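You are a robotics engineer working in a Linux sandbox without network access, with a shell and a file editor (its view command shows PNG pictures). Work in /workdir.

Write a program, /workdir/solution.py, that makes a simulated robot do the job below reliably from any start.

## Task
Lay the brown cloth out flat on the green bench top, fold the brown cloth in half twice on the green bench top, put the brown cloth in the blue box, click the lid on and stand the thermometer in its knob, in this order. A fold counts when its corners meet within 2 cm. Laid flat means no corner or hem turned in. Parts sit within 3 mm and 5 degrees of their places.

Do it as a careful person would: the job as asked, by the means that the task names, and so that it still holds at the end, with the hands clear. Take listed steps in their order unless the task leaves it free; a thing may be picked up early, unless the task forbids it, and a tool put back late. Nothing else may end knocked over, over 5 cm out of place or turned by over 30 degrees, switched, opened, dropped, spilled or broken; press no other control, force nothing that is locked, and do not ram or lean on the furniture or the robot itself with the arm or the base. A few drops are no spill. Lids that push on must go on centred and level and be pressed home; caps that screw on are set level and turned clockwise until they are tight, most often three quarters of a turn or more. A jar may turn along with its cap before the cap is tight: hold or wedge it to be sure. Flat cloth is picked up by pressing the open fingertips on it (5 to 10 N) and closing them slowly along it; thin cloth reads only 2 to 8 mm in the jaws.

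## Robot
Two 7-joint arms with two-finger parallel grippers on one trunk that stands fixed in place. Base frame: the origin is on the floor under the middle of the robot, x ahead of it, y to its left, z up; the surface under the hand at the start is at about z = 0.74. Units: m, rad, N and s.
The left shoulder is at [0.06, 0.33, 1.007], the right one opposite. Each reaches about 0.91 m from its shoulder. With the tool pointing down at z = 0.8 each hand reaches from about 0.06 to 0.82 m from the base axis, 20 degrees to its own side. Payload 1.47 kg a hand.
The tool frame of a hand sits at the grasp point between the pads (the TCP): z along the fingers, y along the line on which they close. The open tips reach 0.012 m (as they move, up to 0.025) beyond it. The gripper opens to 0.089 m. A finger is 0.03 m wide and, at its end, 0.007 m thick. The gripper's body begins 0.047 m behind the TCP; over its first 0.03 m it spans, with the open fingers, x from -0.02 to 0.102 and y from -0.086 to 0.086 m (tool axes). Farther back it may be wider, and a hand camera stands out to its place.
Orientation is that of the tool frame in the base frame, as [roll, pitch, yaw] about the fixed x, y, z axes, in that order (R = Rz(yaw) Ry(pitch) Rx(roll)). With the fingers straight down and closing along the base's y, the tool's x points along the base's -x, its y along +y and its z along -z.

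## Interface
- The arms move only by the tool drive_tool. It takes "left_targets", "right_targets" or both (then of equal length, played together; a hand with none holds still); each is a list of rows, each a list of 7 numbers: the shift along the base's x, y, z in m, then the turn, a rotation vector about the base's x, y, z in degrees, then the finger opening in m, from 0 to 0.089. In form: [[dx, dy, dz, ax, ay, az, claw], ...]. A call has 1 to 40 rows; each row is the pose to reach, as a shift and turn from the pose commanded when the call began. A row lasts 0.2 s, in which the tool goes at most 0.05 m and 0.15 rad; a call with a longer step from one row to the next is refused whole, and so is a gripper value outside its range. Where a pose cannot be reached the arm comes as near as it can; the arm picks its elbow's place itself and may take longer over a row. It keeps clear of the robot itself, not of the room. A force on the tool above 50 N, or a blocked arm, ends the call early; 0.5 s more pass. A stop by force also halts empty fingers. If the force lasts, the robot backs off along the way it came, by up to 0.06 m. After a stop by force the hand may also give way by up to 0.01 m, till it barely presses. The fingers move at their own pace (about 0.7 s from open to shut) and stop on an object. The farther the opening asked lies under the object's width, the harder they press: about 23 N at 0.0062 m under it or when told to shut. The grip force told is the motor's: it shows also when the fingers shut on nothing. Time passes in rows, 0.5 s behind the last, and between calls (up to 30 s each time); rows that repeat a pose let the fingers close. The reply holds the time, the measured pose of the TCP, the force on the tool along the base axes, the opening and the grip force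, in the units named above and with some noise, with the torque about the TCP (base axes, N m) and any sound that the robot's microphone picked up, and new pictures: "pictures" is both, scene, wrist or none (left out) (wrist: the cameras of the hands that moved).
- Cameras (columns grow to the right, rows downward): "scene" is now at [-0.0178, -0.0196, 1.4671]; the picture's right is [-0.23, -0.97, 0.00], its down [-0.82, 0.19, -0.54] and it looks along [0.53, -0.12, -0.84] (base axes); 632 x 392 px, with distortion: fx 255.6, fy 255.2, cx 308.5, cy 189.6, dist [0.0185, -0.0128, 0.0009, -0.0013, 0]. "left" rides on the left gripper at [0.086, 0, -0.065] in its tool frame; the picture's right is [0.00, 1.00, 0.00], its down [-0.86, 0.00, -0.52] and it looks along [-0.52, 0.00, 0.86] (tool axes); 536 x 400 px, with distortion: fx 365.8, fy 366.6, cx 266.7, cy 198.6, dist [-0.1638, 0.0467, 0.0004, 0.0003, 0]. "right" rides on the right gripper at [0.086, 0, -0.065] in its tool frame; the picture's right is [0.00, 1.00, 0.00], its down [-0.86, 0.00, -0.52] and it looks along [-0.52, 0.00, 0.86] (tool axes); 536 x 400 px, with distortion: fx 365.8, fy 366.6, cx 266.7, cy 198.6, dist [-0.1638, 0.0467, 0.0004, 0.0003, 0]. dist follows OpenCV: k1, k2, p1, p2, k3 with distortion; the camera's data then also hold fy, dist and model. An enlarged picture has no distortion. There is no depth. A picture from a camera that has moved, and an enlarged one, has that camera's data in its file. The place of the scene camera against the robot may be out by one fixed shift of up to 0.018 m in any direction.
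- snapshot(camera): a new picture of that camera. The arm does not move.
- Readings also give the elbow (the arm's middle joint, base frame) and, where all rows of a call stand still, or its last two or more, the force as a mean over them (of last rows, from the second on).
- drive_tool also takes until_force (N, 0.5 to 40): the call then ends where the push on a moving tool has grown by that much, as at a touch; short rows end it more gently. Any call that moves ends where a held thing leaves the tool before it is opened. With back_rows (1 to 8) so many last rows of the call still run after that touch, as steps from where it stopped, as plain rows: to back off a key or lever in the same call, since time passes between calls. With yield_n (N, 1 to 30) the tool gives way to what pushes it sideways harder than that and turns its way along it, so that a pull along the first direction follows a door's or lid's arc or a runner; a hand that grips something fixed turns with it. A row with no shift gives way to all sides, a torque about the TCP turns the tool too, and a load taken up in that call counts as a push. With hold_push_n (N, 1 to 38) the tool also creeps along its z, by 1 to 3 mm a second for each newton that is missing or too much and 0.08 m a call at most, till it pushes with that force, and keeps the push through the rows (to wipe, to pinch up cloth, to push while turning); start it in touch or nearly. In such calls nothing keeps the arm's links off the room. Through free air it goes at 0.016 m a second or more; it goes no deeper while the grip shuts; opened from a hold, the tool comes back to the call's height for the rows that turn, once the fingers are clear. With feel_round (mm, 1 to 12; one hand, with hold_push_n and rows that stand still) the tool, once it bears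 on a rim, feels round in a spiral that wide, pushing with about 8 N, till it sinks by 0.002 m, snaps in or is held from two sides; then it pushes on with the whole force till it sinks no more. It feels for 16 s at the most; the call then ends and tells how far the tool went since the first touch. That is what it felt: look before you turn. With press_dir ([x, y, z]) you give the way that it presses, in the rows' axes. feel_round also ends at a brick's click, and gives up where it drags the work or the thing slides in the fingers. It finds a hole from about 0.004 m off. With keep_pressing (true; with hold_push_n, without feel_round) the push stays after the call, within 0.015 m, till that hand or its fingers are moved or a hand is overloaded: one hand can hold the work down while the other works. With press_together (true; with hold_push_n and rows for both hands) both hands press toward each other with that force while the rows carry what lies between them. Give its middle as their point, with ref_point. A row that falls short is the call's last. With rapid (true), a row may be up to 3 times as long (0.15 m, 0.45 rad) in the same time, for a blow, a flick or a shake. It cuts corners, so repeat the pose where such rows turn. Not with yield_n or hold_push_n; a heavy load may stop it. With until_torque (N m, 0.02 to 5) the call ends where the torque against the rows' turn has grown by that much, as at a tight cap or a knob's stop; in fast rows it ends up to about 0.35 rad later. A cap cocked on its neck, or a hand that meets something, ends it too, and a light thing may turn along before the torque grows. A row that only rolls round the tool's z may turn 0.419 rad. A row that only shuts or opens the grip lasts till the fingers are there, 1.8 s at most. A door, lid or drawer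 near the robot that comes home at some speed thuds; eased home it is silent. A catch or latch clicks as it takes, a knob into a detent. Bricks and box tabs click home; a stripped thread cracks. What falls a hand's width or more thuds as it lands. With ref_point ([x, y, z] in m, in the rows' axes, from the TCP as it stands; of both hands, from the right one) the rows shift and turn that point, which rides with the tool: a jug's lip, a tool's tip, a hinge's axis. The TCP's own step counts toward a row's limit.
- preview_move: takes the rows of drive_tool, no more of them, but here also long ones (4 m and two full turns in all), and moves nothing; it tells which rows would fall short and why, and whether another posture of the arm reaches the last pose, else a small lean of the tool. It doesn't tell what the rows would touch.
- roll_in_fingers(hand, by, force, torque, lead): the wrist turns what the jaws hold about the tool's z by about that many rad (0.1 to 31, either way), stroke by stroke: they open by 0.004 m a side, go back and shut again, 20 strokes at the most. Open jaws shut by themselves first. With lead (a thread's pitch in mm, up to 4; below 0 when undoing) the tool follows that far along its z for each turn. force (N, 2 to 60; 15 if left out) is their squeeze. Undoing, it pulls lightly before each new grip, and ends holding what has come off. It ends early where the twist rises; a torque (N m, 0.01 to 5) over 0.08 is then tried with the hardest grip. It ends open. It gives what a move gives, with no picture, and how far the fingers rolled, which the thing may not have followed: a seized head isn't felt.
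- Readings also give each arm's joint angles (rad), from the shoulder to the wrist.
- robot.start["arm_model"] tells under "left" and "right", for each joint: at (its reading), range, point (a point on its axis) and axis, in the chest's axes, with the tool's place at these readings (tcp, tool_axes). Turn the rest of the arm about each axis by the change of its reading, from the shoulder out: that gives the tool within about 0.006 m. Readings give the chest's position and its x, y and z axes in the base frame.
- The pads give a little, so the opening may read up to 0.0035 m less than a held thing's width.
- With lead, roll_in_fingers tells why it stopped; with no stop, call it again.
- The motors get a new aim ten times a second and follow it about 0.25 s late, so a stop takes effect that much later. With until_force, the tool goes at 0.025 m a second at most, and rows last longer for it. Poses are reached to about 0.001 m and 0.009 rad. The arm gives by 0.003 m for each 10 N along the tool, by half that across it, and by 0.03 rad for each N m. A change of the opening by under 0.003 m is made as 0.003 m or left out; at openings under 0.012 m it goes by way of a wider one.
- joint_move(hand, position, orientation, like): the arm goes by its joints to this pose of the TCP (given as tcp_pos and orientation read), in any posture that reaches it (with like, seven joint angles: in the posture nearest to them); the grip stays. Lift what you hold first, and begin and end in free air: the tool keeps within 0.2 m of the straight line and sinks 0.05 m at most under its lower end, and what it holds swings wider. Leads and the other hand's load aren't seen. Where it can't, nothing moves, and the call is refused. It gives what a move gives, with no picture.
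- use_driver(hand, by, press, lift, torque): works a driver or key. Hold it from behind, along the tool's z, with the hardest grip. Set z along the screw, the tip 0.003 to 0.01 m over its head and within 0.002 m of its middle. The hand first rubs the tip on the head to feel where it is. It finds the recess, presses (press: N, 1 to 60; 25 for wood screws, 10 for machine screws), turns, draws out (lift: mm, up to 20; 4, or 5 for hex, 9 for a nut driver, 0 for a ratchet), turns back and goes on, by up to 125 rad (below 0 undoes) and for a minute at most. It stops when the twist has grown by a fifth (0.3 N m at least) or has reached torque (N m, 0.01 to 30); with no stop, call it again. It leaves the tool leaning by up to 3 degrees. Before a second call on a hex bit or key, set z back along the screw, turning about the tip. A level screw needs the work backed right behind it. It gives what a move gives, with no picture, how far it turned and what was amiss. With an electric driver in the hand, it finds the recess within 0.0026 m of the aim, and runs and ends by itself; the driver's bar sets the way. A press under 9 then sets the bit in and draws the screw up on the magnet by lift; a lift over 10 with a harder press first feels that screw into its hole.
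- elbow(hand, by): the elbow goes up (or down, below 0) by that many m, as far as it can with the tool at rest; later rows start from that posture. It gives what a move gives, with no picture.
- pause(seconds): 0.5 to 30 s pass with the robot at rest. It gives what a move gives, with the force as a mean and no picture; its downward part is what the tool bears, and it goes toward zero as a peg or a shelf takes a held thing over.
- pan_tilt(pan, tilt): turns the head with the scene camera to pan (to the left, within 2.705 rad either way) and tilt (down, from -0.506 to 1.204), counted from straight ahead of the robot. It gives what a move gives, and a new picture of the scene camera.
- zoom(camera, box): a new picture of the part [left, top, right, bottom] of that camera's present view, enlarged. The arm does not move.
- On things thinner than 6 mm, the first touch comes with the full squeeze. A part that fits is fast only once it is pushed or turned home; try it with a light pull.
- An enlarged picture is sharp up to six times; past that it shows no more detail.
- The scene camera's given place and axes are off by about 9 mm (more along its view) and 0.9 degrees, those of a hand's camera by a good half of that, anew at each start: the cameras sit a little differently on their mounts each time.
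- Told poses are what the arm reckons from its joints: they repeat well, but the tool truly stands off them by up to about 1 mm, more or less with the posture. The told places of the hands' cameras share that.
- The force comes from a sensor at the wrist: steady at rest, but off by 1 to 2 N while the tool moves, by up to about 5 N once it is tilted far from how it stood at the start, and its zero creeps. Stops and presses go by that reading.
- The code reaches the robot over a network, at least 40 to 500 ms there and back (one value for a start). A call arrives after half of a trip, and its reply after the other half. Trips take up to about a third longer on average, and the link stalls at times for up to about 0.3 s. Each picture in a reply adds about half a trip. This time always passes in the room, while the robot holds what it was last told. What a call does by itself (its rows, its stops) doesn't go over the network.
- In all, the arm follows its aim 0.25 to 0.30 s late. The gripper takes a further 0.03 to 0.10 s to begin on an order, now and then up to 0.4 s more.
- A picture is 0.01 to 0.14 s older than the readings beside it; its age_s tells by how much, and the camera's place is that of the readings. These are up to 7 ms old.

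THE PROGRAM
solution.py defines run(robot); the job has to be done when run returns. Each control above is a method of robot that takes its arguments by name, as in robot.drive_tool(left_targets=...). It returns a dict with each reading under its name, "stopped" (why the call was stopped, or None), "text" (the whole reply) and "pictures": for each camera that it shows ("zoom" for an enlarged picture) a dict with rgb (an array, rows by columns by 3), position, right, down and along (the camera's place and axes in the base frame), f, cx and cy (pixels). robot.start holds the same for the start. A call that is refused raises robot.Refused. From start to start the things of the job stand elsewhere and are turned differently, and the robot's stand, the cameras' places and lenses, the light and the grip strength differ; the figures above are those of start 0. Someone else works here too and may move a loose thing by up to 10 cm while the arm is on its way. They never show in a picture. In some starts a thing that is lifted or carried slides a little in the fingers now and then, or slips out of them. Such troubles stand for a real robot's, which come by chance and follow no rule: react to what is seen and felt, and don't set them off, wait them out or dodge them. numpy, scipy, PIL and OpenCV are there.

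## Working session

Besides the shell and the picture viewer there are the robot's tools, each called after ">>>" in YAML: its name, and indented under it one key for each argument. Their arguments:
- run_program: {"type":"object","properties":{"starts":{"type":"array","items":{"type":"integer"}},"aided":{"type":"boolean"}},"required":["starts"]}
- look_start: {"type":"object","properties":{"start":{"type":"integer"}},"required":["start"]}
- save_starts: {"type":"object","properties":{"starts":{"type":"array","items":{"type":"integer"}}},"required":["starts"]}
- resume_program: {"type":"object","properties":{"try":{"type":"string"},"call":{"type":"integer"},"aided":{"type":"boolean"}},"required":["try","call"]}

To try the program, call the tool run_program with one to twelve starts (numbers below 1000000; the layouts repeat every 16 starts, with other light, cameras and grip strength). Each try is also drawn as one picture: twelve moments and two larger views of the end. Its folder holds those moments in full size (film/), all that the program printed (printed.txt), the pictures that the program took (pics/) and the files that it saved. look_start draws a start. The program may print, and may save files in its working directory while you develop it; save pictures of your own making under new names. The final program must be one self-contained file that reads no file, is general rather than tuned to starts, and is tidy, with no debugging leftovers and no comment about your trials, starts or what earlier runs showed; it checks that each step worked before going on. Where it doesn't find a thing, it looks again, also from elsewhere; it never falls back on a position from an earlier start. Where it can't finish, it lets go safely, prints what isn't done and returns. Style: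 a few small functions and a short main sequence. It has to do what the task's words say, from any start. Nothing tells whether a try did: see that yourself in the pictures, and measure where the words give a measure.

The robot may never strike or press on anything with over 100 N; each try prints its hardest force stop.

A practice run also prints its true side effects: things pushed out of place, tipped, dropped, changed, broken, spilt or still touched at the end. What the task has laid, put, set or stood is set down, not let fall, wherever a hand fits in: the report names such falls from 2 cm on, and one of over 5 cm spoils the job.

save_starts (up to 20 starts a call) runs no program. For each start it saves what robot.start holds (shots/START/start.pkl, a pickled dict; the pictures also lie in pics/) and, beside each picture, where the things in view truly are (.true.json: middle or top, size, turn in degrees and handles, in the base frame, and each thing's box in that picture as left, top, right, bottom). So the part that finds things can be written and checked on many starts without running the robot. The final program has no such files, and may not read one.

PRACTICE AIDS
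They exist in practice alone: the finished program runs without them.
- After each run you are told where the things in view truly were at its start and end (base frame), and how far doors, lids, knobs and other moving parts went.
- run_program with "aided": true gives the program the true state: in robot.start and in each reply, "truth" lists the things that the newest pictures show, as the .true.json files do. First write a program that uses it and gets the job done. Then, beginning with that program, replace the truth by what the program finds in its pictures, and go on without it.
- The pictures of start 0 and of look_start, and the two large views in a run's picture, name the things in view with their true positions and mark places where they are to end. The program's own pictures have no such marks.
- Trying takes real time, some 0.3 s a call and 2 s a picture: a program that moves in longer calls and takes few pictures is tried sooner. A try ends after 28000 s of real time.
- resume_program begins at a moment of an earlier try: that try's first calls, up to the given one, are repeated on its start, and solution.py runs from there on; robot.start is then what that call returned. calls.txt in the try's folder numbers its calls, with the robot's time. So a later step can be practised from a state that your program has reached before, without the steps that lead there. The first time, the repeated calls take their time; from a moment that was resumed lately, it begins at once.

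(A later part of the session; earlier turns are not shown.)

```bash
cd /workdir; diff /tmp/dev_bak11/fold.py dev/fold.py; diff /tmp/dev_bak11/cloth.py dev/cloth.py; diff /tmp/dev_bak11/job.py dev/job.py; cat /tmp/ed.py; cat mk.sh; cat dev/dbg.py; grep -n "while\|DBG\|P\[\|P\.get" dev/vision.py dev/outline.py dev/survey.py dev/lid.py dev/thermo.py; nproc
```

```text
7,9c7,11
<     turn = wrapped(goal - heading(bar))
<     nips = {hand: nip(end - 0.016 * SIDE[hand] * bar + np.sign(turn) * P["off"] * across(bar), across(bar), 0.036, turn)
<             for hand, end in zip(SIDE, (left, right))}
---
>     shear = np.subtract(*side_middles(cloth, -across(bar))) @ bar
>     bar = unit(left - right + max(shear / 2, shear - 0.002) * across(bar))
>     turn, half = wrapped(goal - heading(bar)), np.linalg.norm(left - right) / 2 - 0.016
>     nips = {h: nip((left + right) / 2 + SIDE[h] * half * bar + np.sign(turn) * P["off"] * across(bar), across(bar), turn=turn) for h in SIDE}
>     dbg("   SHEAR %.4f" % shear, goal)  #DBG
14,15c16,17
<     end = [max(0.48, world.bench[:, 0].min() + 0.2), 0.6 * world.middle[1] + 0.01] + way * 0.06
<     start = end - way * (0.14 + P["drag1"])
---
>     end = np.maximum([0.48, 0.076], [world.bench[:, 0].min() + 0.185, solid("box", world.box)[:, 1].max() + 0.264])
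>     start = end - way * 0.235
25,26c27,28
<     n = nip(edge + (bite - jaw / 2) * inward, inward, jaw, slide=jaw / 2 * inward, rock=rock * inward)
<     n.pose, n.edge = Pose([0, 0, 0], yaw, lean * inward, jaw).placing([0, 0, TIP], at(n.point, BENCH + 0.002)), edge
---
>     n = nip(edge + (bite - jaw / 2) * inward, inward, jaw, slide=jaw / 2 * inward, rock=rock * inward, plies=-1)
>     n.pose = Pose([0, 0, 0], yaw, lean * inward, jaw).placing([0, 0, TIP], at(n.point, BENCH + 0.002))
30,31c32,49
< def scoop_up(rig, nips, cloth):
<     """Takes these grips and peels the edge up a little; puts it back if a ply is seen to stay on the bench."""
---
> def unbend(rig, ways, slip, stroke, height=0.0):
>     """Lets go of a standing edge so that it falls outward, and brushes it flat."""
>     roots = {h: rig.pose(h).point([0, 0, TIP])[:2] for h in ways}
>     slip_off(rig, {h: slip * way for h, way in ways.items()})
>     if P.get("pics"): rig.look("right"); dbg_cloth("off")  #DBG
>     brush(rig, {h: (roots[h] - 0.03 * way, way) for h, way in ways.items()}, stroke, height)
> 
> 
> def has_all_plies(rig, hand, inward):
>     """Whether the bench is bare where the edge lay that this hand has just peeled up."""
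>     view = View(rig.last["pictures"][hand], hand, rig.mounts[hand])
>     beside = np.r_[rig.pose(hand).point([-0.018, 0, TIP])[:2] - 0.028 * inward, heading(inward)]
>     dbg("   LEFT", hand, "%.2f" % view.mask("brown")[view.region(slab(beside, (0.02, 0.024), BENCH))].mean())  #DBG
>     return holds(rig, hand, 2) and view.mask("brown")[view.region(slab(beside, (0.02, 0.024), BENCH))].mean() < 0.15
> 
> 
> def scoop_up(rig, nips, cloth, bite, force):
>     """Takes these grips and peels the edge up a little; puts it back if a ply stays on the bench."""
33c51
<     pinch(rig, nips, tries=1)
---
>     pinch(rig, nips, [force])
37,43c55,58
<     for hand, n in nips.items():
<         view = View(rig.last["pictures"][hand], hand, rig.mounts[hand])
<         left = view.mask("brown")[view.region(slab(np.r_[n.edge + 0.016 * n.closing, heading(n.closing)], 0.016, BENCH))].mean()
<         dbg("   LEFT", hand, "%.2f" % left)  #DBG
<         if left > 0.2:
<             rig.go(held, step=0.012)
<             raise Failed("a ply stays on the bench")
---
>     if not all(has_all_plies(rig, h, n.closing) for h, n in nips.items()):
>         rig.go({h: [pose, pose.but(pos=at(pose.pos, BENCH + TIP + 0.008))] for h, pose in held.items()}, step=0.012)
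>         unbend(rig, {h: -n.closing for h, n in nips.items()}, bite - 0.01, bite + 0.036)
>         raise Failed("a ply stays on the bench")
51,53c66,67
<     bite = P["bite"]
<     insets = {"left": P["linset"], "right": 0.016}
<     nips = {h: scoop(far[h] + insets[h] * SIDE[h] * across(inward), inward, wrist_yaw(h, heading(-inward) - 90 * SIDE[h]), bite, P["slean"], P["rock"])
---
>     bite, insets = P["bite"] + 0.006 * world.misses, {"left": 0.016, "right": 0.02}
>     nips = {h: scoop(far[h] + insets[h] * SIDE[h] * across(inward), inward, wrist_yaw(h, heading(-inward) - 90 * SIDE[h]), bite, 3.2, 4)
55c69
<     scoop_up(rig, nips, cloth)
---
>     scoop_up(rig, nips, cloth, bite, 8)
60c74
<     end = near["right"] - (hang.half + 0.018) * across(way) - (bite - P["over"]) * way
---
>     end = near["right"] - (hang.half + 0.002 + insets["right"]) * across(way) - (bite - 0.004) * way
62c76
<                    ((0.37, P["top"]), (0.54, P["top"]), (0.89, 0.035), (1, 0.009))], step=0.015)
---
>                    ((0.37, 0.1), (0.54, 0.1), (0.89, 0.035), (1, 0.009))], step=0.015)
64,67c78
<     roots = dict(zip(nips, hang.tips()))
<     slip_off(rig, {h: (bite + 0.005) * way for h in SIDE})
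<     if P.get("pics"): rig.look("right"); dbg_cloth("off")  #DBG
<     brush(rig, {h: (root - 0.03 * way, way) for h, root in roots.items()}, 0.066)
---
>     unbend(rig, {h: way for h in SIDE}, bite + 0.005, bite + 0.038)
73,75c84,86
<     side, goal, aside = {"end": (180, -90, P["aside"]), "far": (0, -90, 0), "left": (90, 0, 0)}[P["grip"]]
<     edge, opposite = side_middles(cloth, direction(side))
<     inward, way, bite, half = unit(opposite - edge), direction(wrapped(world.box[2], 90) + goal), P["bite4"], 0.08
---
>     edge, opposite = side_middles(cloth, direction(180))
>     inward, way, half, aside = unit(opposite - edge), direction(wrapped(world.box[2], 90) - 90), 0.08, P["aside"]
>     bite, lean = P["grips"][world.misses % 4]
78c89
<     n = scoop(edge - aside * across(inward), inward, yaw, bite, P["lean4"], P["rock4"])
---
>     n = scoop(edge - aside * across(inward), inward, yaw, bite, lean, 0)
80c91
<     scoop_up(rig, {"right": n}, cloth)
---
>     scoop_up(rig, {"right": n}, cloth, bite, 12)
87,90c98
<     root = hang.tips()[0]
<     slip_off(rig, {"right": 0.012 * way})
<     if P.get("pics"): rig.look("right"); dbg_cloth("off")  #DBG
<     brush(rig, {"right": (root - 0.03 * way, way)}, 0.058, BOX_FILL)
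---
>     unbend(rig, {"right": way}, bite - 0.018, bite + 0.028, BOX_FILL)
9,18c9,21
<     """The cloth's shape in an enlarged scene picture."""
<     scene = rig.look("scene")
<     found = blobs(scene.mask("brown") & grown(scene.region([at(p, BENCH) for p in world.bench]), 8), 100)
<     if not found:
<         raise Failed("the cloth is not in view")
<     points = scene.on_plane(found[0], BENCH)
<     view = rig.zoom(scene, [at(p, BENCH) for d in range(0, 360, 90) for p in points + 0.025 * direction(d)])
<     cloth = shape_of(view, cloth_outline(view))
<     dbg_cloth(); dbg_save("cloth", (view, cloth.line, TRUTH.get("brown cloth")))  #DBG
<     dbg("   SEEN sides", cloth.sides, "blunt %.4f dent %.4f bulge %.4f area %.3f" % (cloth.blunt, cloth.dent, cloth.bulge, cloth.area / CLOTH ** 2))  #DBG
---
>     """The cloth's shape in an enlarged scene picture, with the share of it that shows in the box."""
>     def find(scene):
>         brown = scene.mask("brown") & grown(scene.region([at(p, BENCH) for p in world.bench]), 8)
>         points = scene.on_plane(largest(brown, 100, "cloth"), BENCH)
>         view = rig.zoom(scene, [at(p, BENCH) for d in range(0, 360, 90) for p in points + 0.025 * direction(d)])
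>         brown = grown(view.mask("brown"), -2) & view.region([at(p, BENCH) for p in points])
>         boxed = (brown & view.region(slab(world.box, 0.222, BENCH + BOX_RIM))).sum() / (brown.sum() + 1)
>         line = cloth_outline(view, BENCH + (BOX_FILL + 0.004) * (boxed > 0.5))
>         return SimpleNamespace(**vars(shape_of(view, line)), boxed=boxed)
> 
>     cloth = search(rig, find)
>     dbg_cloth(); dbg_save("cloth", (cloth.view, cloth.line, TRUTH.get("brown cloth")))  #DBG
>     dbg("   SEEN sides", cloth.sides, "blunt %.4f dent %.4f bulge %.4f area %.3f boxed %.2f" % (cloth.blunt.max(), cloth.dent, cloth.bulge, cloth.area / CLOTH ** 2, cloth.boxed))  #DBG
98c101
< def pinch(rig, nips, tries=3):
---
> def pinch(rig, nips, forces=(8, 10, 10)):
101c104
<     for force in (P["force"], 10, 10)[:tries]:
---
>     for force in forces:
186,190c189,190
<     if over_edge and P["pics"]:  #DBG
<         hang.through((start, BENCH + P["dip"]), step=0.025); hang.through((start + [0.11, 0], BENCH + 0.02), step=0.025)  #DBG
<         hang.through((start + [0.22, 0], BENCH + 0.02), step=0.025); hang.through((end - [0.035, 0], BENCH + 0.02), (end, BENCH + 0.012), step=0.025)  #DBG
<     elif over_edge:
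<         hang.through((start, BENCH + P["dip"]), (start + [0.09, 0], BENCH + 0.02), (end - [0.035, 0], BENCH + 0.02),
---
>     if over_edge:
>         hang.through((start, BENCH + 0.025), (start + [0.09, 0], BENCH + 0.02), (end - [0.035, 0], BENCH + 0.02),
202c202
<         pose = Pose([0, 0, 0], yaw, P["brush"] * way, 0.012).placing([0, 0, TIP], at(start, BENCH + height + 0.01))
---
>         pose = Pose([0, 0, 0], yaw, 3 * way, 0.012).placing([0, 0, TIP], at(start, BENCH + height + 0.01))
237c237
<     n = nip(tip.pos + P["diag"] * inward, across(inward), P["jaw"], slide=slide * P["jaw"] / 2 * inward, again=0.004 * inward)
---
>     n = nip(tip.pos + 0.037 * inward, across(inward), slide=slide * 0.018 * inward, again=0.004 * inward)
280c280
<         options += [(0.3 * tip.doubt + 8 * abs((tip.pos - corner) @ hem) + 60 * max((tip.pos - corner) @ inward - lack - 0.01, 0),
---
>         options += [(0.55 * tip.doubt + 8 * abs((tip.pos - corner) @ hem) + 60 * max((tip.pos - corner) @ inward - lack - 0.01, 0),
334a335,343
> def draw_out(rig, world, hand, n, pose):
>     """Comes down on the cloth by feel, pinches it and lays it out at the work place."""
>     rig.go({hand: [above(hand, pose), pose.but(pos=at(pose.pos, BENCH + 0.135))]})
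>     rig.move({hand: pose}, step=0.01, until_force=4)
>     n.pose = rig.pose(hand)
>     pinch(rig, {hand: n})
>     trail_out(rig, world, hand)
> 
> 
336c345
<     """Takes a cloth that offers no hem by one of its tips, by feel, and lays it out at the work place."""
---
>     """Takes a cloth that offers no hem by one of its tips."""
343,348c352,364
<     pose = n.pose.but(lean=reach_lean(hand, n.pose.pos)).placing([0, 0, TIP], at(n.point, BENCH))
<     rig.go({hand: [above(hand, pose), pose.moved(0.11 * UP)]})
<     rig.move({hand: pose}, step=0.01, until_force=4)
<     n.pose = rig.pose(hand)
<     pinch(rig, {hand: n})
<     trail_out(rig, world, hand)
---
>     draw_out(rig, world, hand, n, n.pose.but(lean=reach_lean(hand, n.pose.pos)).placing([0, 0, TIP], at(n.point, BENCH)))
> 
> 
> def unpack(rig, world, cloth):
>     """Takes an untidy cloth out of the box again, if it can by a point well inside the walls."""
>     locate(rig, world, "box")
>     scene, level = rig.look("scene"), BENCH + BOX_FILL
>     depth = cv2.distanceTransform(np.uint8(scene.mask("brown")), cv2.DIST_L2, 3) * scene.region(slab(world.box, 0.11, level))
>     if depth.max() < 3:
>         return fetch(rig, world, cloth)
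>     point = scene.on_plane(np.unravel_index(depth.argmax(), depth.shape)[::-1], level)[0]
>     pose = Pose(at(point, level + TIP - 0.004), wrapped(world.box[2], 90) - 90, grip=0.04)
>     draw_out(rig, world, "right", nip(point, None), pose)
383,451d398
< 
< 
< def is_clear(world, point):
<     """Whether there is room for the fingers at this point of the bench."""
<     return inset(world, point)[0] > 0.005 and all(gap(point, solid(name, getattr(world, name))) > least
<                                                   for name, least in (("box", 0.055), ("lid", 0.02), ("stand", 0.02)))
< 
< 
< def flaws(world, cloth):
<     """Strokes along the weave, the longest first, for where a hem falls short although nothing is tucked under it."""
<     square, runs, found = square_round(cloth, world.scraped), np.arange(0, FULL, 0.002), []
<     for corner, following in zip(square, np.roll(square, -1, 0)):
<         way = across(unit(corner - following))
<         for point in np.linspace(corner, following, 11)[1::2]:
<             within = [run for run in runs if inside(cloth, point - run * way) > 0]
<             tried = any(w @ way > 0.7 and np.linalg.norm(p - point) < 0.1 for p, w in world.tried)
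<             if is_scraped(world, way) and not tried and within and within[0] > 0.014 and np.ptp(within) > 0.2:
<                 end = next(run for run in np.r_[runs - 0.006] if is_clear(world, point - run * way) or run > within[0])
<                 found.append(SimpleNamespace(lack=within[0], way=way, point=point, hold=point - (within[-1] - 0.02) * way, end=point - end * way,
<                                              start=point - min(2 * within[0] + 0.015, within[-1] - 0.2) * way))
<     return sorted(found, key=lambda f: -f.lack)
< 
< 
< def stroke_out(rig, world, cloth):
<     """One hand holds the cloth down while the other strokes a turned-in part outward."""
<     for f in flaws(world, cloth)[:4]:
<         world.tried.append((f.point, f.way))
<         hands = min(itertools.permutations(SIDE), key=lambda hs: max(stretch_of(hs[0], f.end), stretch_of(hs[1], f.hold)))
<         nips = {hands[0]: nip(f.end, f.way, 0.004), hands[1]: nip(f.hold, across(f.way), 0.012)}
<         aim(world, nips)
<         end, hold = (n.pose for n in nips.values())
<         start = nips[hands[0]].pose = end.moved(at(f.start - f.end, 0))
<         if rig.reaches({hands[0]: [above(hands[0], start), start, end], hands[1]: [above(hands[1], hold), hold, hold]}):
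<             break
<     else:
<         raise Failed("the turned-in part is out of reach")
<     dbg("   STROKE", "stroke", "way %d lack %.3f" % (heading(f.way), f.lack), hands, f.start, f.end, f.hold)  #DBG
<     hover(rig, nips, cloth)
<     rig.go({h: n.pose.moved(0.006 * UP) for h, n in nips.items()}, step=0.012)
<     press(rig, {hands[1]: (hold, hold)}, 12, [0] * 9, keep_pressing=True)
<     press(rig, {hands[0]: (start, end)}, P["light"], np.r_[[0] * 8, np.linspace(0, 1, 24), 1])
< 
< 
< def curled_corner(world, cloth):
<     """A corner that falls short although the hems beside it don't, and that has not been tried; else None."""
<     if abs(cloth.sides - FULL).max() < 0.014:
<         for k in np.argsort(-cloth.blunts):
<             if 0.008 < cloth.blunts[k] < 0.025 and sum(np.linalg.norm(p - cloth.corners[k]) < 0.03 for p, _ in world.tried) < 2:
<                 return cloth.corners[k]
<     return None
< 
< 
< def crimp(rig, world, cloth):
<     """Pushes a curled-up corner into an arch and draws it out again, so that it bends down."""
<     corner = curled_corner(world, cloth)
<     face, jaw, shut = P["crimp"][sum(np.linalg.norm(p - corner) < 0.03 for p, _ in world.tried)]  #DBG
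<     inward, hand = unit(cloth.middle - corner), min(SIDE, key=lambda h: stretch_of(h, corner))
<     world.tried.append((corner, -inward))
<     n = nip(corner + (face + jaw / 2) * inward, inward, jaw)
<     aim(world, {hand: n})
<     dbg("   CRIMP", (face, jaw, shut), cloth.blunts, corner)  #DBG
<     hover(rig, {hand: n}, cloth)
<     rig.go({hand: n.pose.moved(0.005 * UP)}, step=0.008)
<     press(rig, {hand: (n.pose, n.pose)}, 8, [0] * 7)
<     press(rig, {hand: (n.pose, n.pose.moved(at((jaw - shut) / 2 * inward, 0), grip=shut))}, 8, np.r_[1:9, 8] / 8)
<     press(rig, {hand: (rig.pose(hand), rig.pose(hand).moved(at((shut - jaw - 0.012) / 2 * inward, 0), grip=jaw + 0.012))}, 6, np.r_[1:9, 8] / 8)
<     rig.go({hand: rig.pose(hand).moved(0.05 * UP)}, step=0.02,
<            pictures="wrist" if P.get("pics") else "none",  #DBG
<            )
49,50c49,65
< def folds_shown(cloth, slack=0.0):
<     """How many neat folds the outline shows: 0 for the flat cloth, -1 for none of these."""
---
> def corner_is_out(rig, cloth, corner, slack):
>     """Whether a corner that looks blunt only curls up: seen from the cloth's middle it then reaches its place."""
>     hand = min(SIDE, key=lambda h: stretch_of(h, corner))
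>     pose = eye_pose(hand, at(corner, BENCH), 0.2, wrist_yaw(hand, heading(corner - cloth.middle)))
>     view = look_from(rig, hand, [above(hand, pose), pose])
>     rig.park(hand)
>     dbg("   CURL", corner, np.linalg.norm(cloth_outline(view) - corner, axis=1).min().round(4), cloth.blunt)  #DBG
>     return (grown(view.mask("brown"), -1) & view.region(rings(at(corner, BENCH), [(0, 0.008 + slack)]))).any()
> 
> 
> def lies_flat(rig, cloth, slack):
>     return (abs(cloth.sides - FULL).max() < 0.012 + slack and max(cloth.dent, cloth.bulge / 2, cloth.blunt.max() / 3) < 0.008 + slack
>             and all(corner_is_out(rig, cloth, corner, slack) for corner in cloth.corners[cloth.blunt > 0.008 + slack]))
> 
> 
> def folds_shown(cloth, slack):
>     """How many neat folds the outline shows; 0 for anything else."""
52,53d66
<     if abs(cloth.sides - FULL).max() < 0.012 + slack:
<         return 0 if max(cloth.blunt, cloth.dent, cloth.bulge / 2) < 0.008 + slack else -1
59c72
<     return -1
---
>     return 0
62,68c75,76
< def in_box(rig, world):
<     """Whether the cloth shows inside the box and nowhere else."""
<     scene = rig.look("scene")
<     view = rig.zoom(scene, solid("box", world.box, 0.06))
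<     dbg_cloth(); dbg_save("boxed", (view, world.box, TRUTH.get("brown cloth")))  #DBG
<     brown, mouth = grown(view.mask("brown"), -2), view.region(slab(world.box, 0.222, BENCH + BOX_RIM))
<     return brown[mouth].mean() > 0.15 and (brown & ~mouth & bench_mask(view, world)).sum() < 50
---
> def lies_packed(cloth):
>     return cloth.boxed > 0.99 and abs(cloth.sides - 0.155).max() < 0.035 and max(cloth.dent, cloth.bulge) < 0.02
71c79
< def next_move(world, cloth, last, slack):
---
> def next_move(rig, cloth, last, slack):
73,78c81,90
<     shown = folds_shown(cloth, slack)
<     if shown == 0 and last in (spread_once, crimp, first_fold) or shown > 0 and last in FOLDING[shown - 1:shown + 1]:
<         return FOLDING[shown]
<     if curled_corner(world, cloth) is not None and last in (spread_once, crimp):
<         return crimp
<     return stroke_out if cloth.spread and flaws(world, cloth) else spread_once
---
>     if cloth.boxed > 0.05:
>         return unpack
>     if last in (spread_once, first_fold) and lies_flat(rig, cloth, slack):
>         return first_fold
>     if last in (first_fold, second_fold) and folds_shown(cloth, slack) == 1:
>         return second_fold
>     if folds_shown(cloth, slack) == 2: dbg("   STAGGER", stagger(cloth))  #DBG
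>     if folds_shown(cloth, slack) == 2 and (last is box_cloth or last is second_fold and stagger(cloth) < 0.022 + slack / 2):
>         return box_cloth
>     return spread_once
81c93
< def pack_cloth(rig, world, move=None):
---
> def pack_cloth(rig, world):
83,84c95,96
<     area, hangs, world.let_go, world.tried, world.scraped, world.fussy = 0, 0, [], [], [], 99
<     for _ in range(P["rounds"]):
---
>     move, area, world.let_go, world.scraped, world.fussy, world.misses = None, 0, [], [], 99, 0
>     for count in range(P["rounds"]):
86,87c98,99
<         gained, area = cloth.area > area + 0.0004, cloth.area
<         world.tried = [] if move is spread_once else world.tried[:-1] if gained and move is stroke_out else world.tried
---
>         if move is box_cloth and lies_packed(cloth):
>             return
89,92c101,107
<         move = next_move(world, cloth, move, 0.001 * np.clip(hangs - 4, 0, 6))
<         world.shun, hangs = 0.1 if gained else 1.0, hangs + (move is spread_once)
<         dbg("STAGE", FOLDING.index(move) if move in FOLDING else -1 - (move is stroke_out) - 2 * (move is crimp), "real %d" % (_time.time() - _T0)); dbg_state(rig, world)  #DBG
<         P["pics"] = P["film"] and (move in FOLDING or move is crimp or P["lays"] and cloth.spread)  #DBG
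---
>         last, move = move, next_move(rig, cloth, move, 0.0003 * np.clip(count - 8, 0, 20))
>         world.misses = (world.misses + 1) * (move is last)
>         if world.misses > 3 and move in FOLDING:
>             move = spread_once
>         world.shun, area = 0.1 if cloth.area > area + 0.0004 else 1.0, cloth.area
>         dbg("STAGE", FOLDING.index(move) if move in FOLDING else -1 - (move is unpack), "real %d" % (_time.time() - _T0)); dbg_state(rig, world)  #DBG
>         P["pics"] = P["film"] and move in FOLDING[1:]  #DBG
101,103d115
<         if move is box_cloth and in_box(rig, world):
<             return
<         if move is box_cloth and "k" in P and rig.last["time_s"] and gap(see_cloth(rig, world).line, solid("box", world.box)) < 0: return  #DBG
def sub(f,a,b):
    f='/workdir/dev/'+f+'.py'; s=open(f).read(); assert s.count(a)==1,(f,a,s.count(a)); open(f,'w').write(s.replace(a,b))
def cut(f,a,b,new=''):
    f='/workdir/dev/'+f+'.py'; s=open(f).read(); i=s.index(a); j=s.index(b,i) if b else len(s); open(f,'w').write(s[:i]+new+s[j:])
#!/bin/bash
# mk.sh main [run-with-state]
cd /workdir; cat dev/core.py dev/dbg.py dev/vision.py dev/outline.py dev/survey.py dev/cloth.py dev/fold.py dev/lid.py dev/thermo.py dev/job.py dev/$1.py > solution.py
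if [ -n "$2" ]; then python3 - "$2" <<'P'
import sys
st=[l[6:].strip() for l in open(f'/workdir/runs/{sys.argv[1]}/log.txt') if l.startswith('STATE')][-1]
s=open('/workdir/solution.py').read().replace('__S__',st); open('/workdir/solution.py','w').write(s)
P
fi
python3 -c "import solution"; date

# ---- debug
import time as _time, pickle as _pickle
_T0=_time.time(); TRUTH={}; _N=[0]
np.set_printoptions(precision=4,suppress=True,linewidth=200)
def dbg(*a):
    with open('log.txt','a') as f: print(*a,file=f)
def dbg_truth(r):
    for t in r.get('truth',[]) or []:
        if 'centre' in t or t['name'] not in TRUTH: TRUTH[t['name']]=t
def dbg_call(s,name,args):
    r=s.last; dbg_truth(r)
    import sys
    f=sys._getframe(2); names=[]
    while f and len(names)<3 and f.f_code.co_name!='run':
        if f.f_code.co_name not in('move','call'): names.append(f.f_code.co_name)
        f=f.f_back
    o=f"[{s.robot._n}] {'<'.join(names)} {name if name!='drive_tool' else ''} t={r['time_s']:.1f}"
    for h in('left','right'):
        if h+'_targets' in args or args.get('hand')==h:
            p=s.pose(h)
            o+=f" | {h[0]} {r[h+'_tcp_pos']} y{p.yaw:.0f} l{np.round(p.lean).astype(int).tolist()} F{r[h+'_contact_force']} w{r[h+'_grip_width']}"+(f" q{np.round(r[h+'_joint angles'],1).tolist()}" if 'park' in names or 'reach' in (r['stopped'] or '') else '')
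    extra=[l.replace("the force on the tool changed by as much as was asked; the commanded pose now lies on the row's line, as far along as the tool got","FORCE").replace("out of reach, approached as far as the arm can","SHORT").replace("; it has an f, cx and cy of its own","")[:260] for l in r['text'].split('\n') if not l.startswith(('left_','right_','time_s','chest','head pan','left joints','right joints'))]
    dbg(o,*extra)
def dbg_save(name,obj):
    _N[0]+=1
    obj=[dict(rgb=o.rgb,told=o.told,lens=o.lens,dist=o.dist,pos=o.pos,axes=o.axes,camera=o.camera) if type(o).__name__=='View' else o for o in obj]
    with open(f'{_N[0]:03d}_{name}.pkl','wb') as f: _pickle.dump(obj,f)
def dbg_cloth(tag=''):
    c=TRUTH.get('brown cloth')
    if c:
        k=np.array(c['own_corners']); d=[int(1000*np.linalg.norm(k[i]-k[j])) for i,j in ((0,1),(1,2),(2,3),(3,0),(0,2),(1,3))]
        dbg('   TRUE cloth',tag,c['own_corners'] if not tag else '',c['lies_open'],c['top_z'],'d',d)

def dbg_state(rig,world):
    dbg('STATE',repr({'world':{k:np.asarray(v).tolist() for k,v in vars(world).items() if k!='tried'},'mounts':{k:v.tolist() for k,v in rig.mounts.items()}}))
def dbg_resume(robot,S):
    rig=Rig(robot); dbg_truth(robot.start); rig.mounts={k:np.array(v) for k,v in S['mounts'].items()}
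    for h in SIDE:
        rig.grip[h]=0.0 if robot.start[h+'_gripper_force']>5 else min(OPEN,robot.start[h+'_grip_width'])
    return rig,SimpleNamespace(**{k:np.array(v) for k,v in S['world'].items()})

def dbg_true(name):
    t=TRUTH.get({'box':'blue box','lid':'white lid','stand':'thermometer stand'}.get(name,name))
    return (t.get('centre'),t.get('yaw'),t.get('tilt')) if t else ''
dev/survey.py:23:    dbg("   FIT", name, place, "%.2f" % misfit, dbg_true(name))  #DBG
dev/survey.py:109:    dbg("calibrated", [np.median(np.abs(m)).round(2) for m in misfits(x)], x[18:])  #DBG
dev/lid.py:66:    dbg("   KNOB", found[:2], "%.2f" % misfit, dbg_true("lid"))  #DBG
dev/lid.py:101:    dbg("   ASKEW", place - world.box, "%.2f" % misfit, dbg_true("lid"), dbg_true("box")); dbg_save("askew", [view])  #DBG
dev/lid.py:113:        dbg("   pressed", depth, dbg_true("lid"), dbg_true("box"), rig.sounds[heard:])  #DBG
dev/thermo.py:54:    if best: dbg("   TH", best.middle, best.tilt, int(best.way), [(f.tilt, round(float(f.misfit), 2)) for f in fits], dbg_true("thermometer"))  #DBG
dev/thermo.py:72:    dbg_save("th", views)  #DBG
dev/thermo.py:115:        dbg(dbg_true("thermometer"))  #DBG
dev/thermo.py:144:        dbg("   sunk", sunk, dbg_true("thermometer"), dbg_true("lid"))  #DBG
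2
```

```bash
cd /workdir; cat dev/outline.py dev/survey.py; ls -d tries/* 2>/dev/null | tail -15; ls
```

```text
# ------------------------------------------------------------------ the cloth's outline

SPACING = 0.002
FULL = 0.325           # the side of the flat cloth's outline


def cloth_outline(view, level=BENCH):
    """The outline of the cloth that lies at this level, counter-clockwise, a point every SPACING."""
    line = view.on_plane(sharpen(view, largest(view.mask("brown"), 300, "cloth"), (1, -1, 0)), level + 0.002)
    line = gaussian_filter1d(line, 1.5, axis=0, mode="wrap")
    if cv2.contourArea(np.float32(line), oriented=True) < 0:
        line = line[::-1]
    line = np.vstack([line, line[:1]])
    run = np.r_[0, np.cumsum(np.linalg.norm(np.diff(line, axis=0), axis=1))]
    return np.column_stack([np.interp(np.arange(0, run[-1], SPACING), run, c) for c in line.T])


def bend(line, span):
    """The left turn, in degrees, between the chords to `span` points behind and ahead."""
    behind, ahead = line - np.roll(line, span, 0), np.roll(line, -span, 0) - line
    return wrapped(heading(ahead.T) - heading(behind.T))


def roughness(view, line):
    """For each outline point, how strongly the shading changes just inside it: about 0 on flat cloth, 1 on folds."""
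    shade = np.log(cv2.GaussianBlur(view.rgb[..., 0].astype(np.float32), (0, 0), 1.5) + 4)
    scale = view.lens[0, 0] / np.linalg.norm(view.pos - at(line.mean(0), BENCH)) / 1000
    creases = np.hypot(*np.gradient(shade)) * scale * grown(view.mask("brown"), -4)
    chord = np.roll(line, -5, 0) - np.roll(line, 5, 0)
    inward = across(chord.T).T / np.maximum(np.linalg.norm(chord, axis=1, keepdims=True), 1e-6)
    samples = []
    for depth in np.arange(0.004, 0.026, 0.002):
        where = view.pixels(np.column_stack([line + depth * inward, np.full(len(line), BENCH)])).astype(np.float32)
        samples.append(cv2.remap(creases.astype(np.float32), where[None, :, 0], where[None, :, 1], cv2.INTER_LINEAR)[0])
    return np.minimum(gaussian_filter1d(np.max(samples, axis=0), 3, mode="wrap") / 0.08, 1)


def tips(line, rough):
    """The outline's outward tips, each with its two edges' directions and how unlike a free corner it looks."""
    turning = bend(line, 8)
    found = []
    for i in np.flatnonzero((turning > 30) & (turning == maximum_filter1d(turning, 17, mode="wrap"))):
        point = lambda k: line[(i + k) % len(line)]
        ahead, behind = unit(point(14) - point(3)), unit(point(-14) - point(-3))
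        angle = np.degrees(np.arccos(ahead @ behind))
        crooked = sum(np.degrees(np.arccos(np.clip(unit(point(24 * s) - point(13 * s)) @ e, -1, 1)))
                      for s, e in ((1, ahead), (-1, behind)))
        doubt = abs(angle - 90) / 45 + min(crooked, 60) / 120 + 1.5 * rough[np.arange(i - 15, i + 16) % len(line)].mean()
        found.append(SimpleNamespace(index=i, pos=point(0), ahead=ahead, behind=behind, doubt=doubt))
    return found


def quadrangle(line):
    """The four-sided figure that the outline's straight stretches make, counter-clockwise."""
    rough = cv2.boxPoints(cv2.minAreaRect(np.float32(line))).astype(float)
    rough = rough[np.argsort(heading((rough - rough.mean(0)).T))]
    sides = []
    for a, b in zip(rough, np.roll(rough, -1, 0)):
        along, inward = (line - a) @ (b - a) / np.sum((b - a) ** 2), (line - a) @ across(unit(b - a))
        near = line[(abs(along - 0.5) < 0.42) & (inward < 0.04)]
        if len(near) < 10:
            return rough
        fit = cv2.fitLine(np.float32(near * 1000), cv2.DIST_HUBER, 1.5, 0.01, 0.01)[:, 0]
        sides.append(np.r_[across(fit[:2]), across(fit[:2]) @ fit[2:] / 1000])
    pairs = np.stack([np.roll(sides, 1, 0), sides], 1)
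    return np.linalg.solve(pairs[..., :2], pairs[..., 2:])[..., 0]


def shape_of(view, line):
    """The cloth as it lies: its outline, the fitted corners, and how well it fills that figure."""
    corners = quadrangle(line)
    sides = np.linalg.norm(np.roll(corners, -1, 0) - corners, axis=1)
    off = np.array([cv2.pointPolygonTest(np.float32(corners), (float(x), float(y)), True) for x, y in line])
    distances = np.linalg.norm(line[:, None] - corners, axis=2)
    rough, area = roughness(view, line), cv2.contourArea(np.float32(line))
    oblong = abs(np.exp(4j * np.radians(heading((np.roll(line, -8, 0) - np.roll(line, 8, 0)).T))).mean())
    return SimpleNamespace(view=view, line=line, rough=rough, tips=tips(line, rough), corners=corners, sides=sides,
                           middle=corners.mean(0), blunt=distances.min(0), dent=off[distances.min(1) > 0.05].max(initial=0),
                           bulge=-off.min(), area=area, spread=area > 0.55 * CLOTH ** 2 and oblong > 0.57)


def stagger(cloth):
    """How far from the packet's open corner, the near right one, the hems of its plies show; 1 if one lies across it."""
    k = np.argmin(cloth.corners.sum(1))
    edges = np.array([unit(cloth.corners[k + other] - cloth.corners[k]) for other in (-3, -1)])
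    grid = cloth.corners[k] + np.mgrid[:160, :160].reshape(2, -1).T @ edges / 1000
    where = cloth.view.pixels(np.column_stack([grid, np.full(len(grid), BENCH + 0.002)])).reshape(160, 160, 2)
    shade = np.log(cv2.GaussianBlur(cloth.view.rgb[..., 0].astype(np.float32), (0, 0), 0.8) + 4)
    shade = cv2.remap(shade, np.float32(where), None, cv2.INTER_LINEAR)
    seams = cv2.GaussianBlur(shade, (0, 0), 0.5) - cv2.GaussianBlur(shade, (0, 0), 1.6)
    profiles = abs(cv2.blur(seams, (7, 1)))[:50, 14:28].mean(1), abs(cv2.blur(seams, (1, 7)))[28:45, :35].mean(0)
    if (cv2.blur(abs(seams), (4, 4))[32:140, 20:140] > 0.035).sum() > 150:
        return 1.0
    return np.hypot(*(np.flatnonzero(np.r_[1, profile] > 0.03).max() for profile in profiles)) / 1000


def inside(cloth, point):
    """How far a point lies inside the cloth's outline."""
    return cv2.pointPolygonTest(np.float32(cloth.line), (float(point[0]), float(point[1])), True)


def square_round(cloth, sound):
    """The corners of the full-size square that holds the outline and runs along most of its smooth stretches;
    those that face the given ways are more likely to be true hems."""
    tangents = heading((np.roll(cloth.line, -4, 0) - np.roll(cloth.line, 4, 0)).T)
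    trust = (1 - 0.7 * cloth.rough) * (1 + (abs(wrapped(tangents[:, None] - 90 - np.array(sound))) < 30).any(1))

    def two_sides(angle):
        run = cloth.line @ direction(angle)
        weight = trust * (abs(wrapped(tangents - angle + 90, 180)) < 20)
        middles = np.linspace(run.max() - FULL / 2, run.min() + FULL / 2, 60)
        scores = np.exp(-((abs(run - middles[:, None]) - FULL / 2) / 0.005) ** 2) @ weight
        return scores.max(), middles[scores.argmax()] * direction(angle)

    fits = np.array([two_sides(angle) for angle in range(180)], object).reshape(2, 90, 2).sum(0)
    angle = np.argmax(fits[:, 0])
    return slab(np.r_[fits[angle, 1], angle], FULL, 0)[:, :2]

# ------------------------------------------------------------------ finding the things

BOX_RIM, BOX_FILL = 0.102, 0.058
LID_PLUG, LID_PLATE, LID_HEIGHT = 0.008, 0.012, 0.04
SOLIDS = {"box": (0.222, 0, BOX_RIM), "lid": (0.23, LID_PLUG, LID_PLATE), "stand": ((0.09, 0.07), 0, 0.008)}
COLOURS = {"box": ("blue", (0, -1, 1)), "lid": ("white", (1, 0, 0)), "stand": ("dark", (0, -1, 0))}


def solid(name, place, margin=0.0, foot=BENCH):
    size, low, high = SOLIDS[name]
    return slab(place, np.add(size, 2 * margin), foot + low, foot + high)


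def edges_of(view, name, place, margin):
    colour, weights = COLOURS[name]
    contour = largest(view.mask(colour) & view.region(solid(name, place, margin)), 100, name)
    return edge_points(view, contour, weights, "green")


def fit_place(name, sightings, guess):
    place, misfit = fit_shape(lambda p: solid(name, p), sightings, guess, (0, 45, 90, 135) if name == "stand" else (0, 45))
    dbg("   FIT", name, place, "%.2f" % misfit, dbg_true(name))  #DBG
    if misfit > 3.0:
        raise Failed("the %s does not look as it should" % name)
    return place


def bench_outline(view):
    outline = view.on_plane(largest(grown(view.mask("green"), -1), 2000, "bench"), BENCH)
    return cv2.boxPoints(cv2.minAreaRect(np.float32(outline))).astype(float)


def bench_mask(view, world, near=None, within=0.0):
    """The pixels that show the bench top short of its edges, if asked only near a point."""
    step, (rows, columns) = 4, view.rgb.shape[:2]
    grid = np.mgrid[:rows:step, :columns:step]
    points = view.on_plane(grid[::-1].reshape(2, -1).T + step / 2, BENCH)
    keep = inset(world, points) > 0.012
    if near is not None:
        keep &= np.linalg.norm(points - near[:2], axis=1) < within
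    return np.kron(keep.reshape(grid.shape[1:]), np.ones((step, step), bool))[:rows, :columns]


def inset(world, points):
    """How far these points lie inside the bench's edges."""
    offsets = np.atleast_2d(points)[:, :2] - world.bench.mean(0)
    sides = world.bench[1] - world.bench[0], world.bench[2] - world.bench[1]
    return np.min([np.linalg.norm(side) / 2 - np.abs(offsets @ unit(side)) for side in sides], axis=0)


def spot(view, world, name):
    """The rough middle of the box (large and blue), the lid (a small blue thing on white) or the stand (dark)."""
    mask = view.mask("dark" if name == "stand" else "blue") & bench_mask(view, world)
    if name == "stand":
        mask = grown(mask & ~view.region(solid("box", world.box, 0.02)), -2)
    for contour in blobs(grown(mask, 1), 15):
        z = BENCH + {"box": 0.06, "lid": 0.026, "stand": 0.008}[name]
        middle, radius = cv2.minEnclosingCircle(np.float32(view.on_plane(contour, z)))
        white = view.mask("white")[view.region(slab(np.r_[middle, 0], 0.15, BENCH))].mean()
        if {"box": radius > 0.1, "lid": radius < 0.05 and white > 0.45, "stand": 0.03 < radius < 0.085}[name]:
            return np.r_[middle, 0]
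    raise Failed("the %s is not in view" % name)


def search(rig, find):
    """Gives find(scene picture); where that fails, takes the hands out of the way and turns the head to look again."""
    for pan, tilt in ((None, None), (0.0, 0.95), (0.45, 0.95), (-0.45, 0.95), (0.0, 0.7)):
        if pan is not None:
            rig.park()
            rig.call("pan_tilt", pan=pan, tilt=tilt)
        try:
            return find(rig.look("scene"))
        except Failed as trouble:
            missing = trouble
    raise missing


def locate(rig, world, name):
    """Finds the box, the lid or the stand in an enlarged scene picture, notes its place and gives the sighting."""
    def find(scene):
        guess = spot(scene, world, name)
        view = rig.zoom(scene, solid(name, guess, 0.07))
        sighting = view, edges_of(view, name, guess, 0.08 if name != "stand" else 0.03)
        setattr(world, name, fit_place(name, [sighting], guess))
        return sighting

    return search(rig, find)


def eye_pose(hand, target, distance, yaw):
    """The pose whose camera sees the target from that distance, above the fingers in the picture."""
    pose = Pose([0, 0, 0], yaw, 0.7 * reach_lean(hand, at(target, target[2] + distance + 0.02)))
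    return pose.placing([0.086 - distance * np.sin(0.4), 0, distance * np.cos(0.4) - 0.065], target)


def calibrate(rig, world, sightings):
    """Fits the three cameras' mounts together with the places of box and lid."""
    cameras, names = list(rig.mounts), ["box", "lid"]
    spread = np.concatenate([[0.012] * 6 if c == "scene" else [0.004] * 3 + [0.006] * 3 for c in cameras])

    def misfits(x):
        for name, view, points in sightings:
            view.correct(x[:18].reshape(3, 6)[cameras.index(view.camera)])
            yield outside(view, points, solid(name, x[18:].reshape(2, 3)[names.index(name)]))

    x, _ = robust_fit(lambda x: np.concatenate([*misfits(x), x[:18] / spread]),
                      np.r_[np.zeros(18), world.box, world.lid], np.r_[spread, [0.005, 0.005, 1] * 2])
    dbg("calibrated", [np.median(np.abs(m)).round(2) for m in misfits(x)], x[18:])  #DBG
    if max(np.median(np.abs(m)) for m in misfits(x)) > 1.0:
        raise Failed("the pictures of box and lid do not agree")
    rig.mounts = dict(zip(cameras, x[:18].reshape(3, 6)))
    world.box, world.lid = x[18:].reshape(2, 3)


def survey(rig, world):
    """Finds bench, box, lid and stand, and calibrates the cameras on box and lid."""
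    for hand in SIDE:
        rig.reset_posture(hand)
    world.bench = search(rig, bench_outline)
    watched = {"left": "lid", "right": "box"}
    sightings = [(name, *locate(rig, world, name)) for name in watched.values()]
    for yaw in (180, 90, 0):
        rig.move({hand: eye_pose(hand, at(getattr(world, name), BENCH + SOLIDS[name][2]), 0.34, yaw * SIDE[hand])
                  for hand, name in watched.items()}, rest=2, pictures="wrist")
        for hand, name in watched.items():
            view = View(rig.last["pictures"][hand], hand)
            sightings.append((name, view, edges_of(view, name, getattr(world, name), 0.05)))
    calibrate(rig, world, sightings)
    rig.park()
    world.bench = search(rig, bench_outline)
    locate(rig, world, "stand")
crop.py
dev
dig.py
ex.sh
folds.py
lg.sh
mk.sh
mont.py
pics
runs
shots
solution.py
st.sh
start0
tops.py
```

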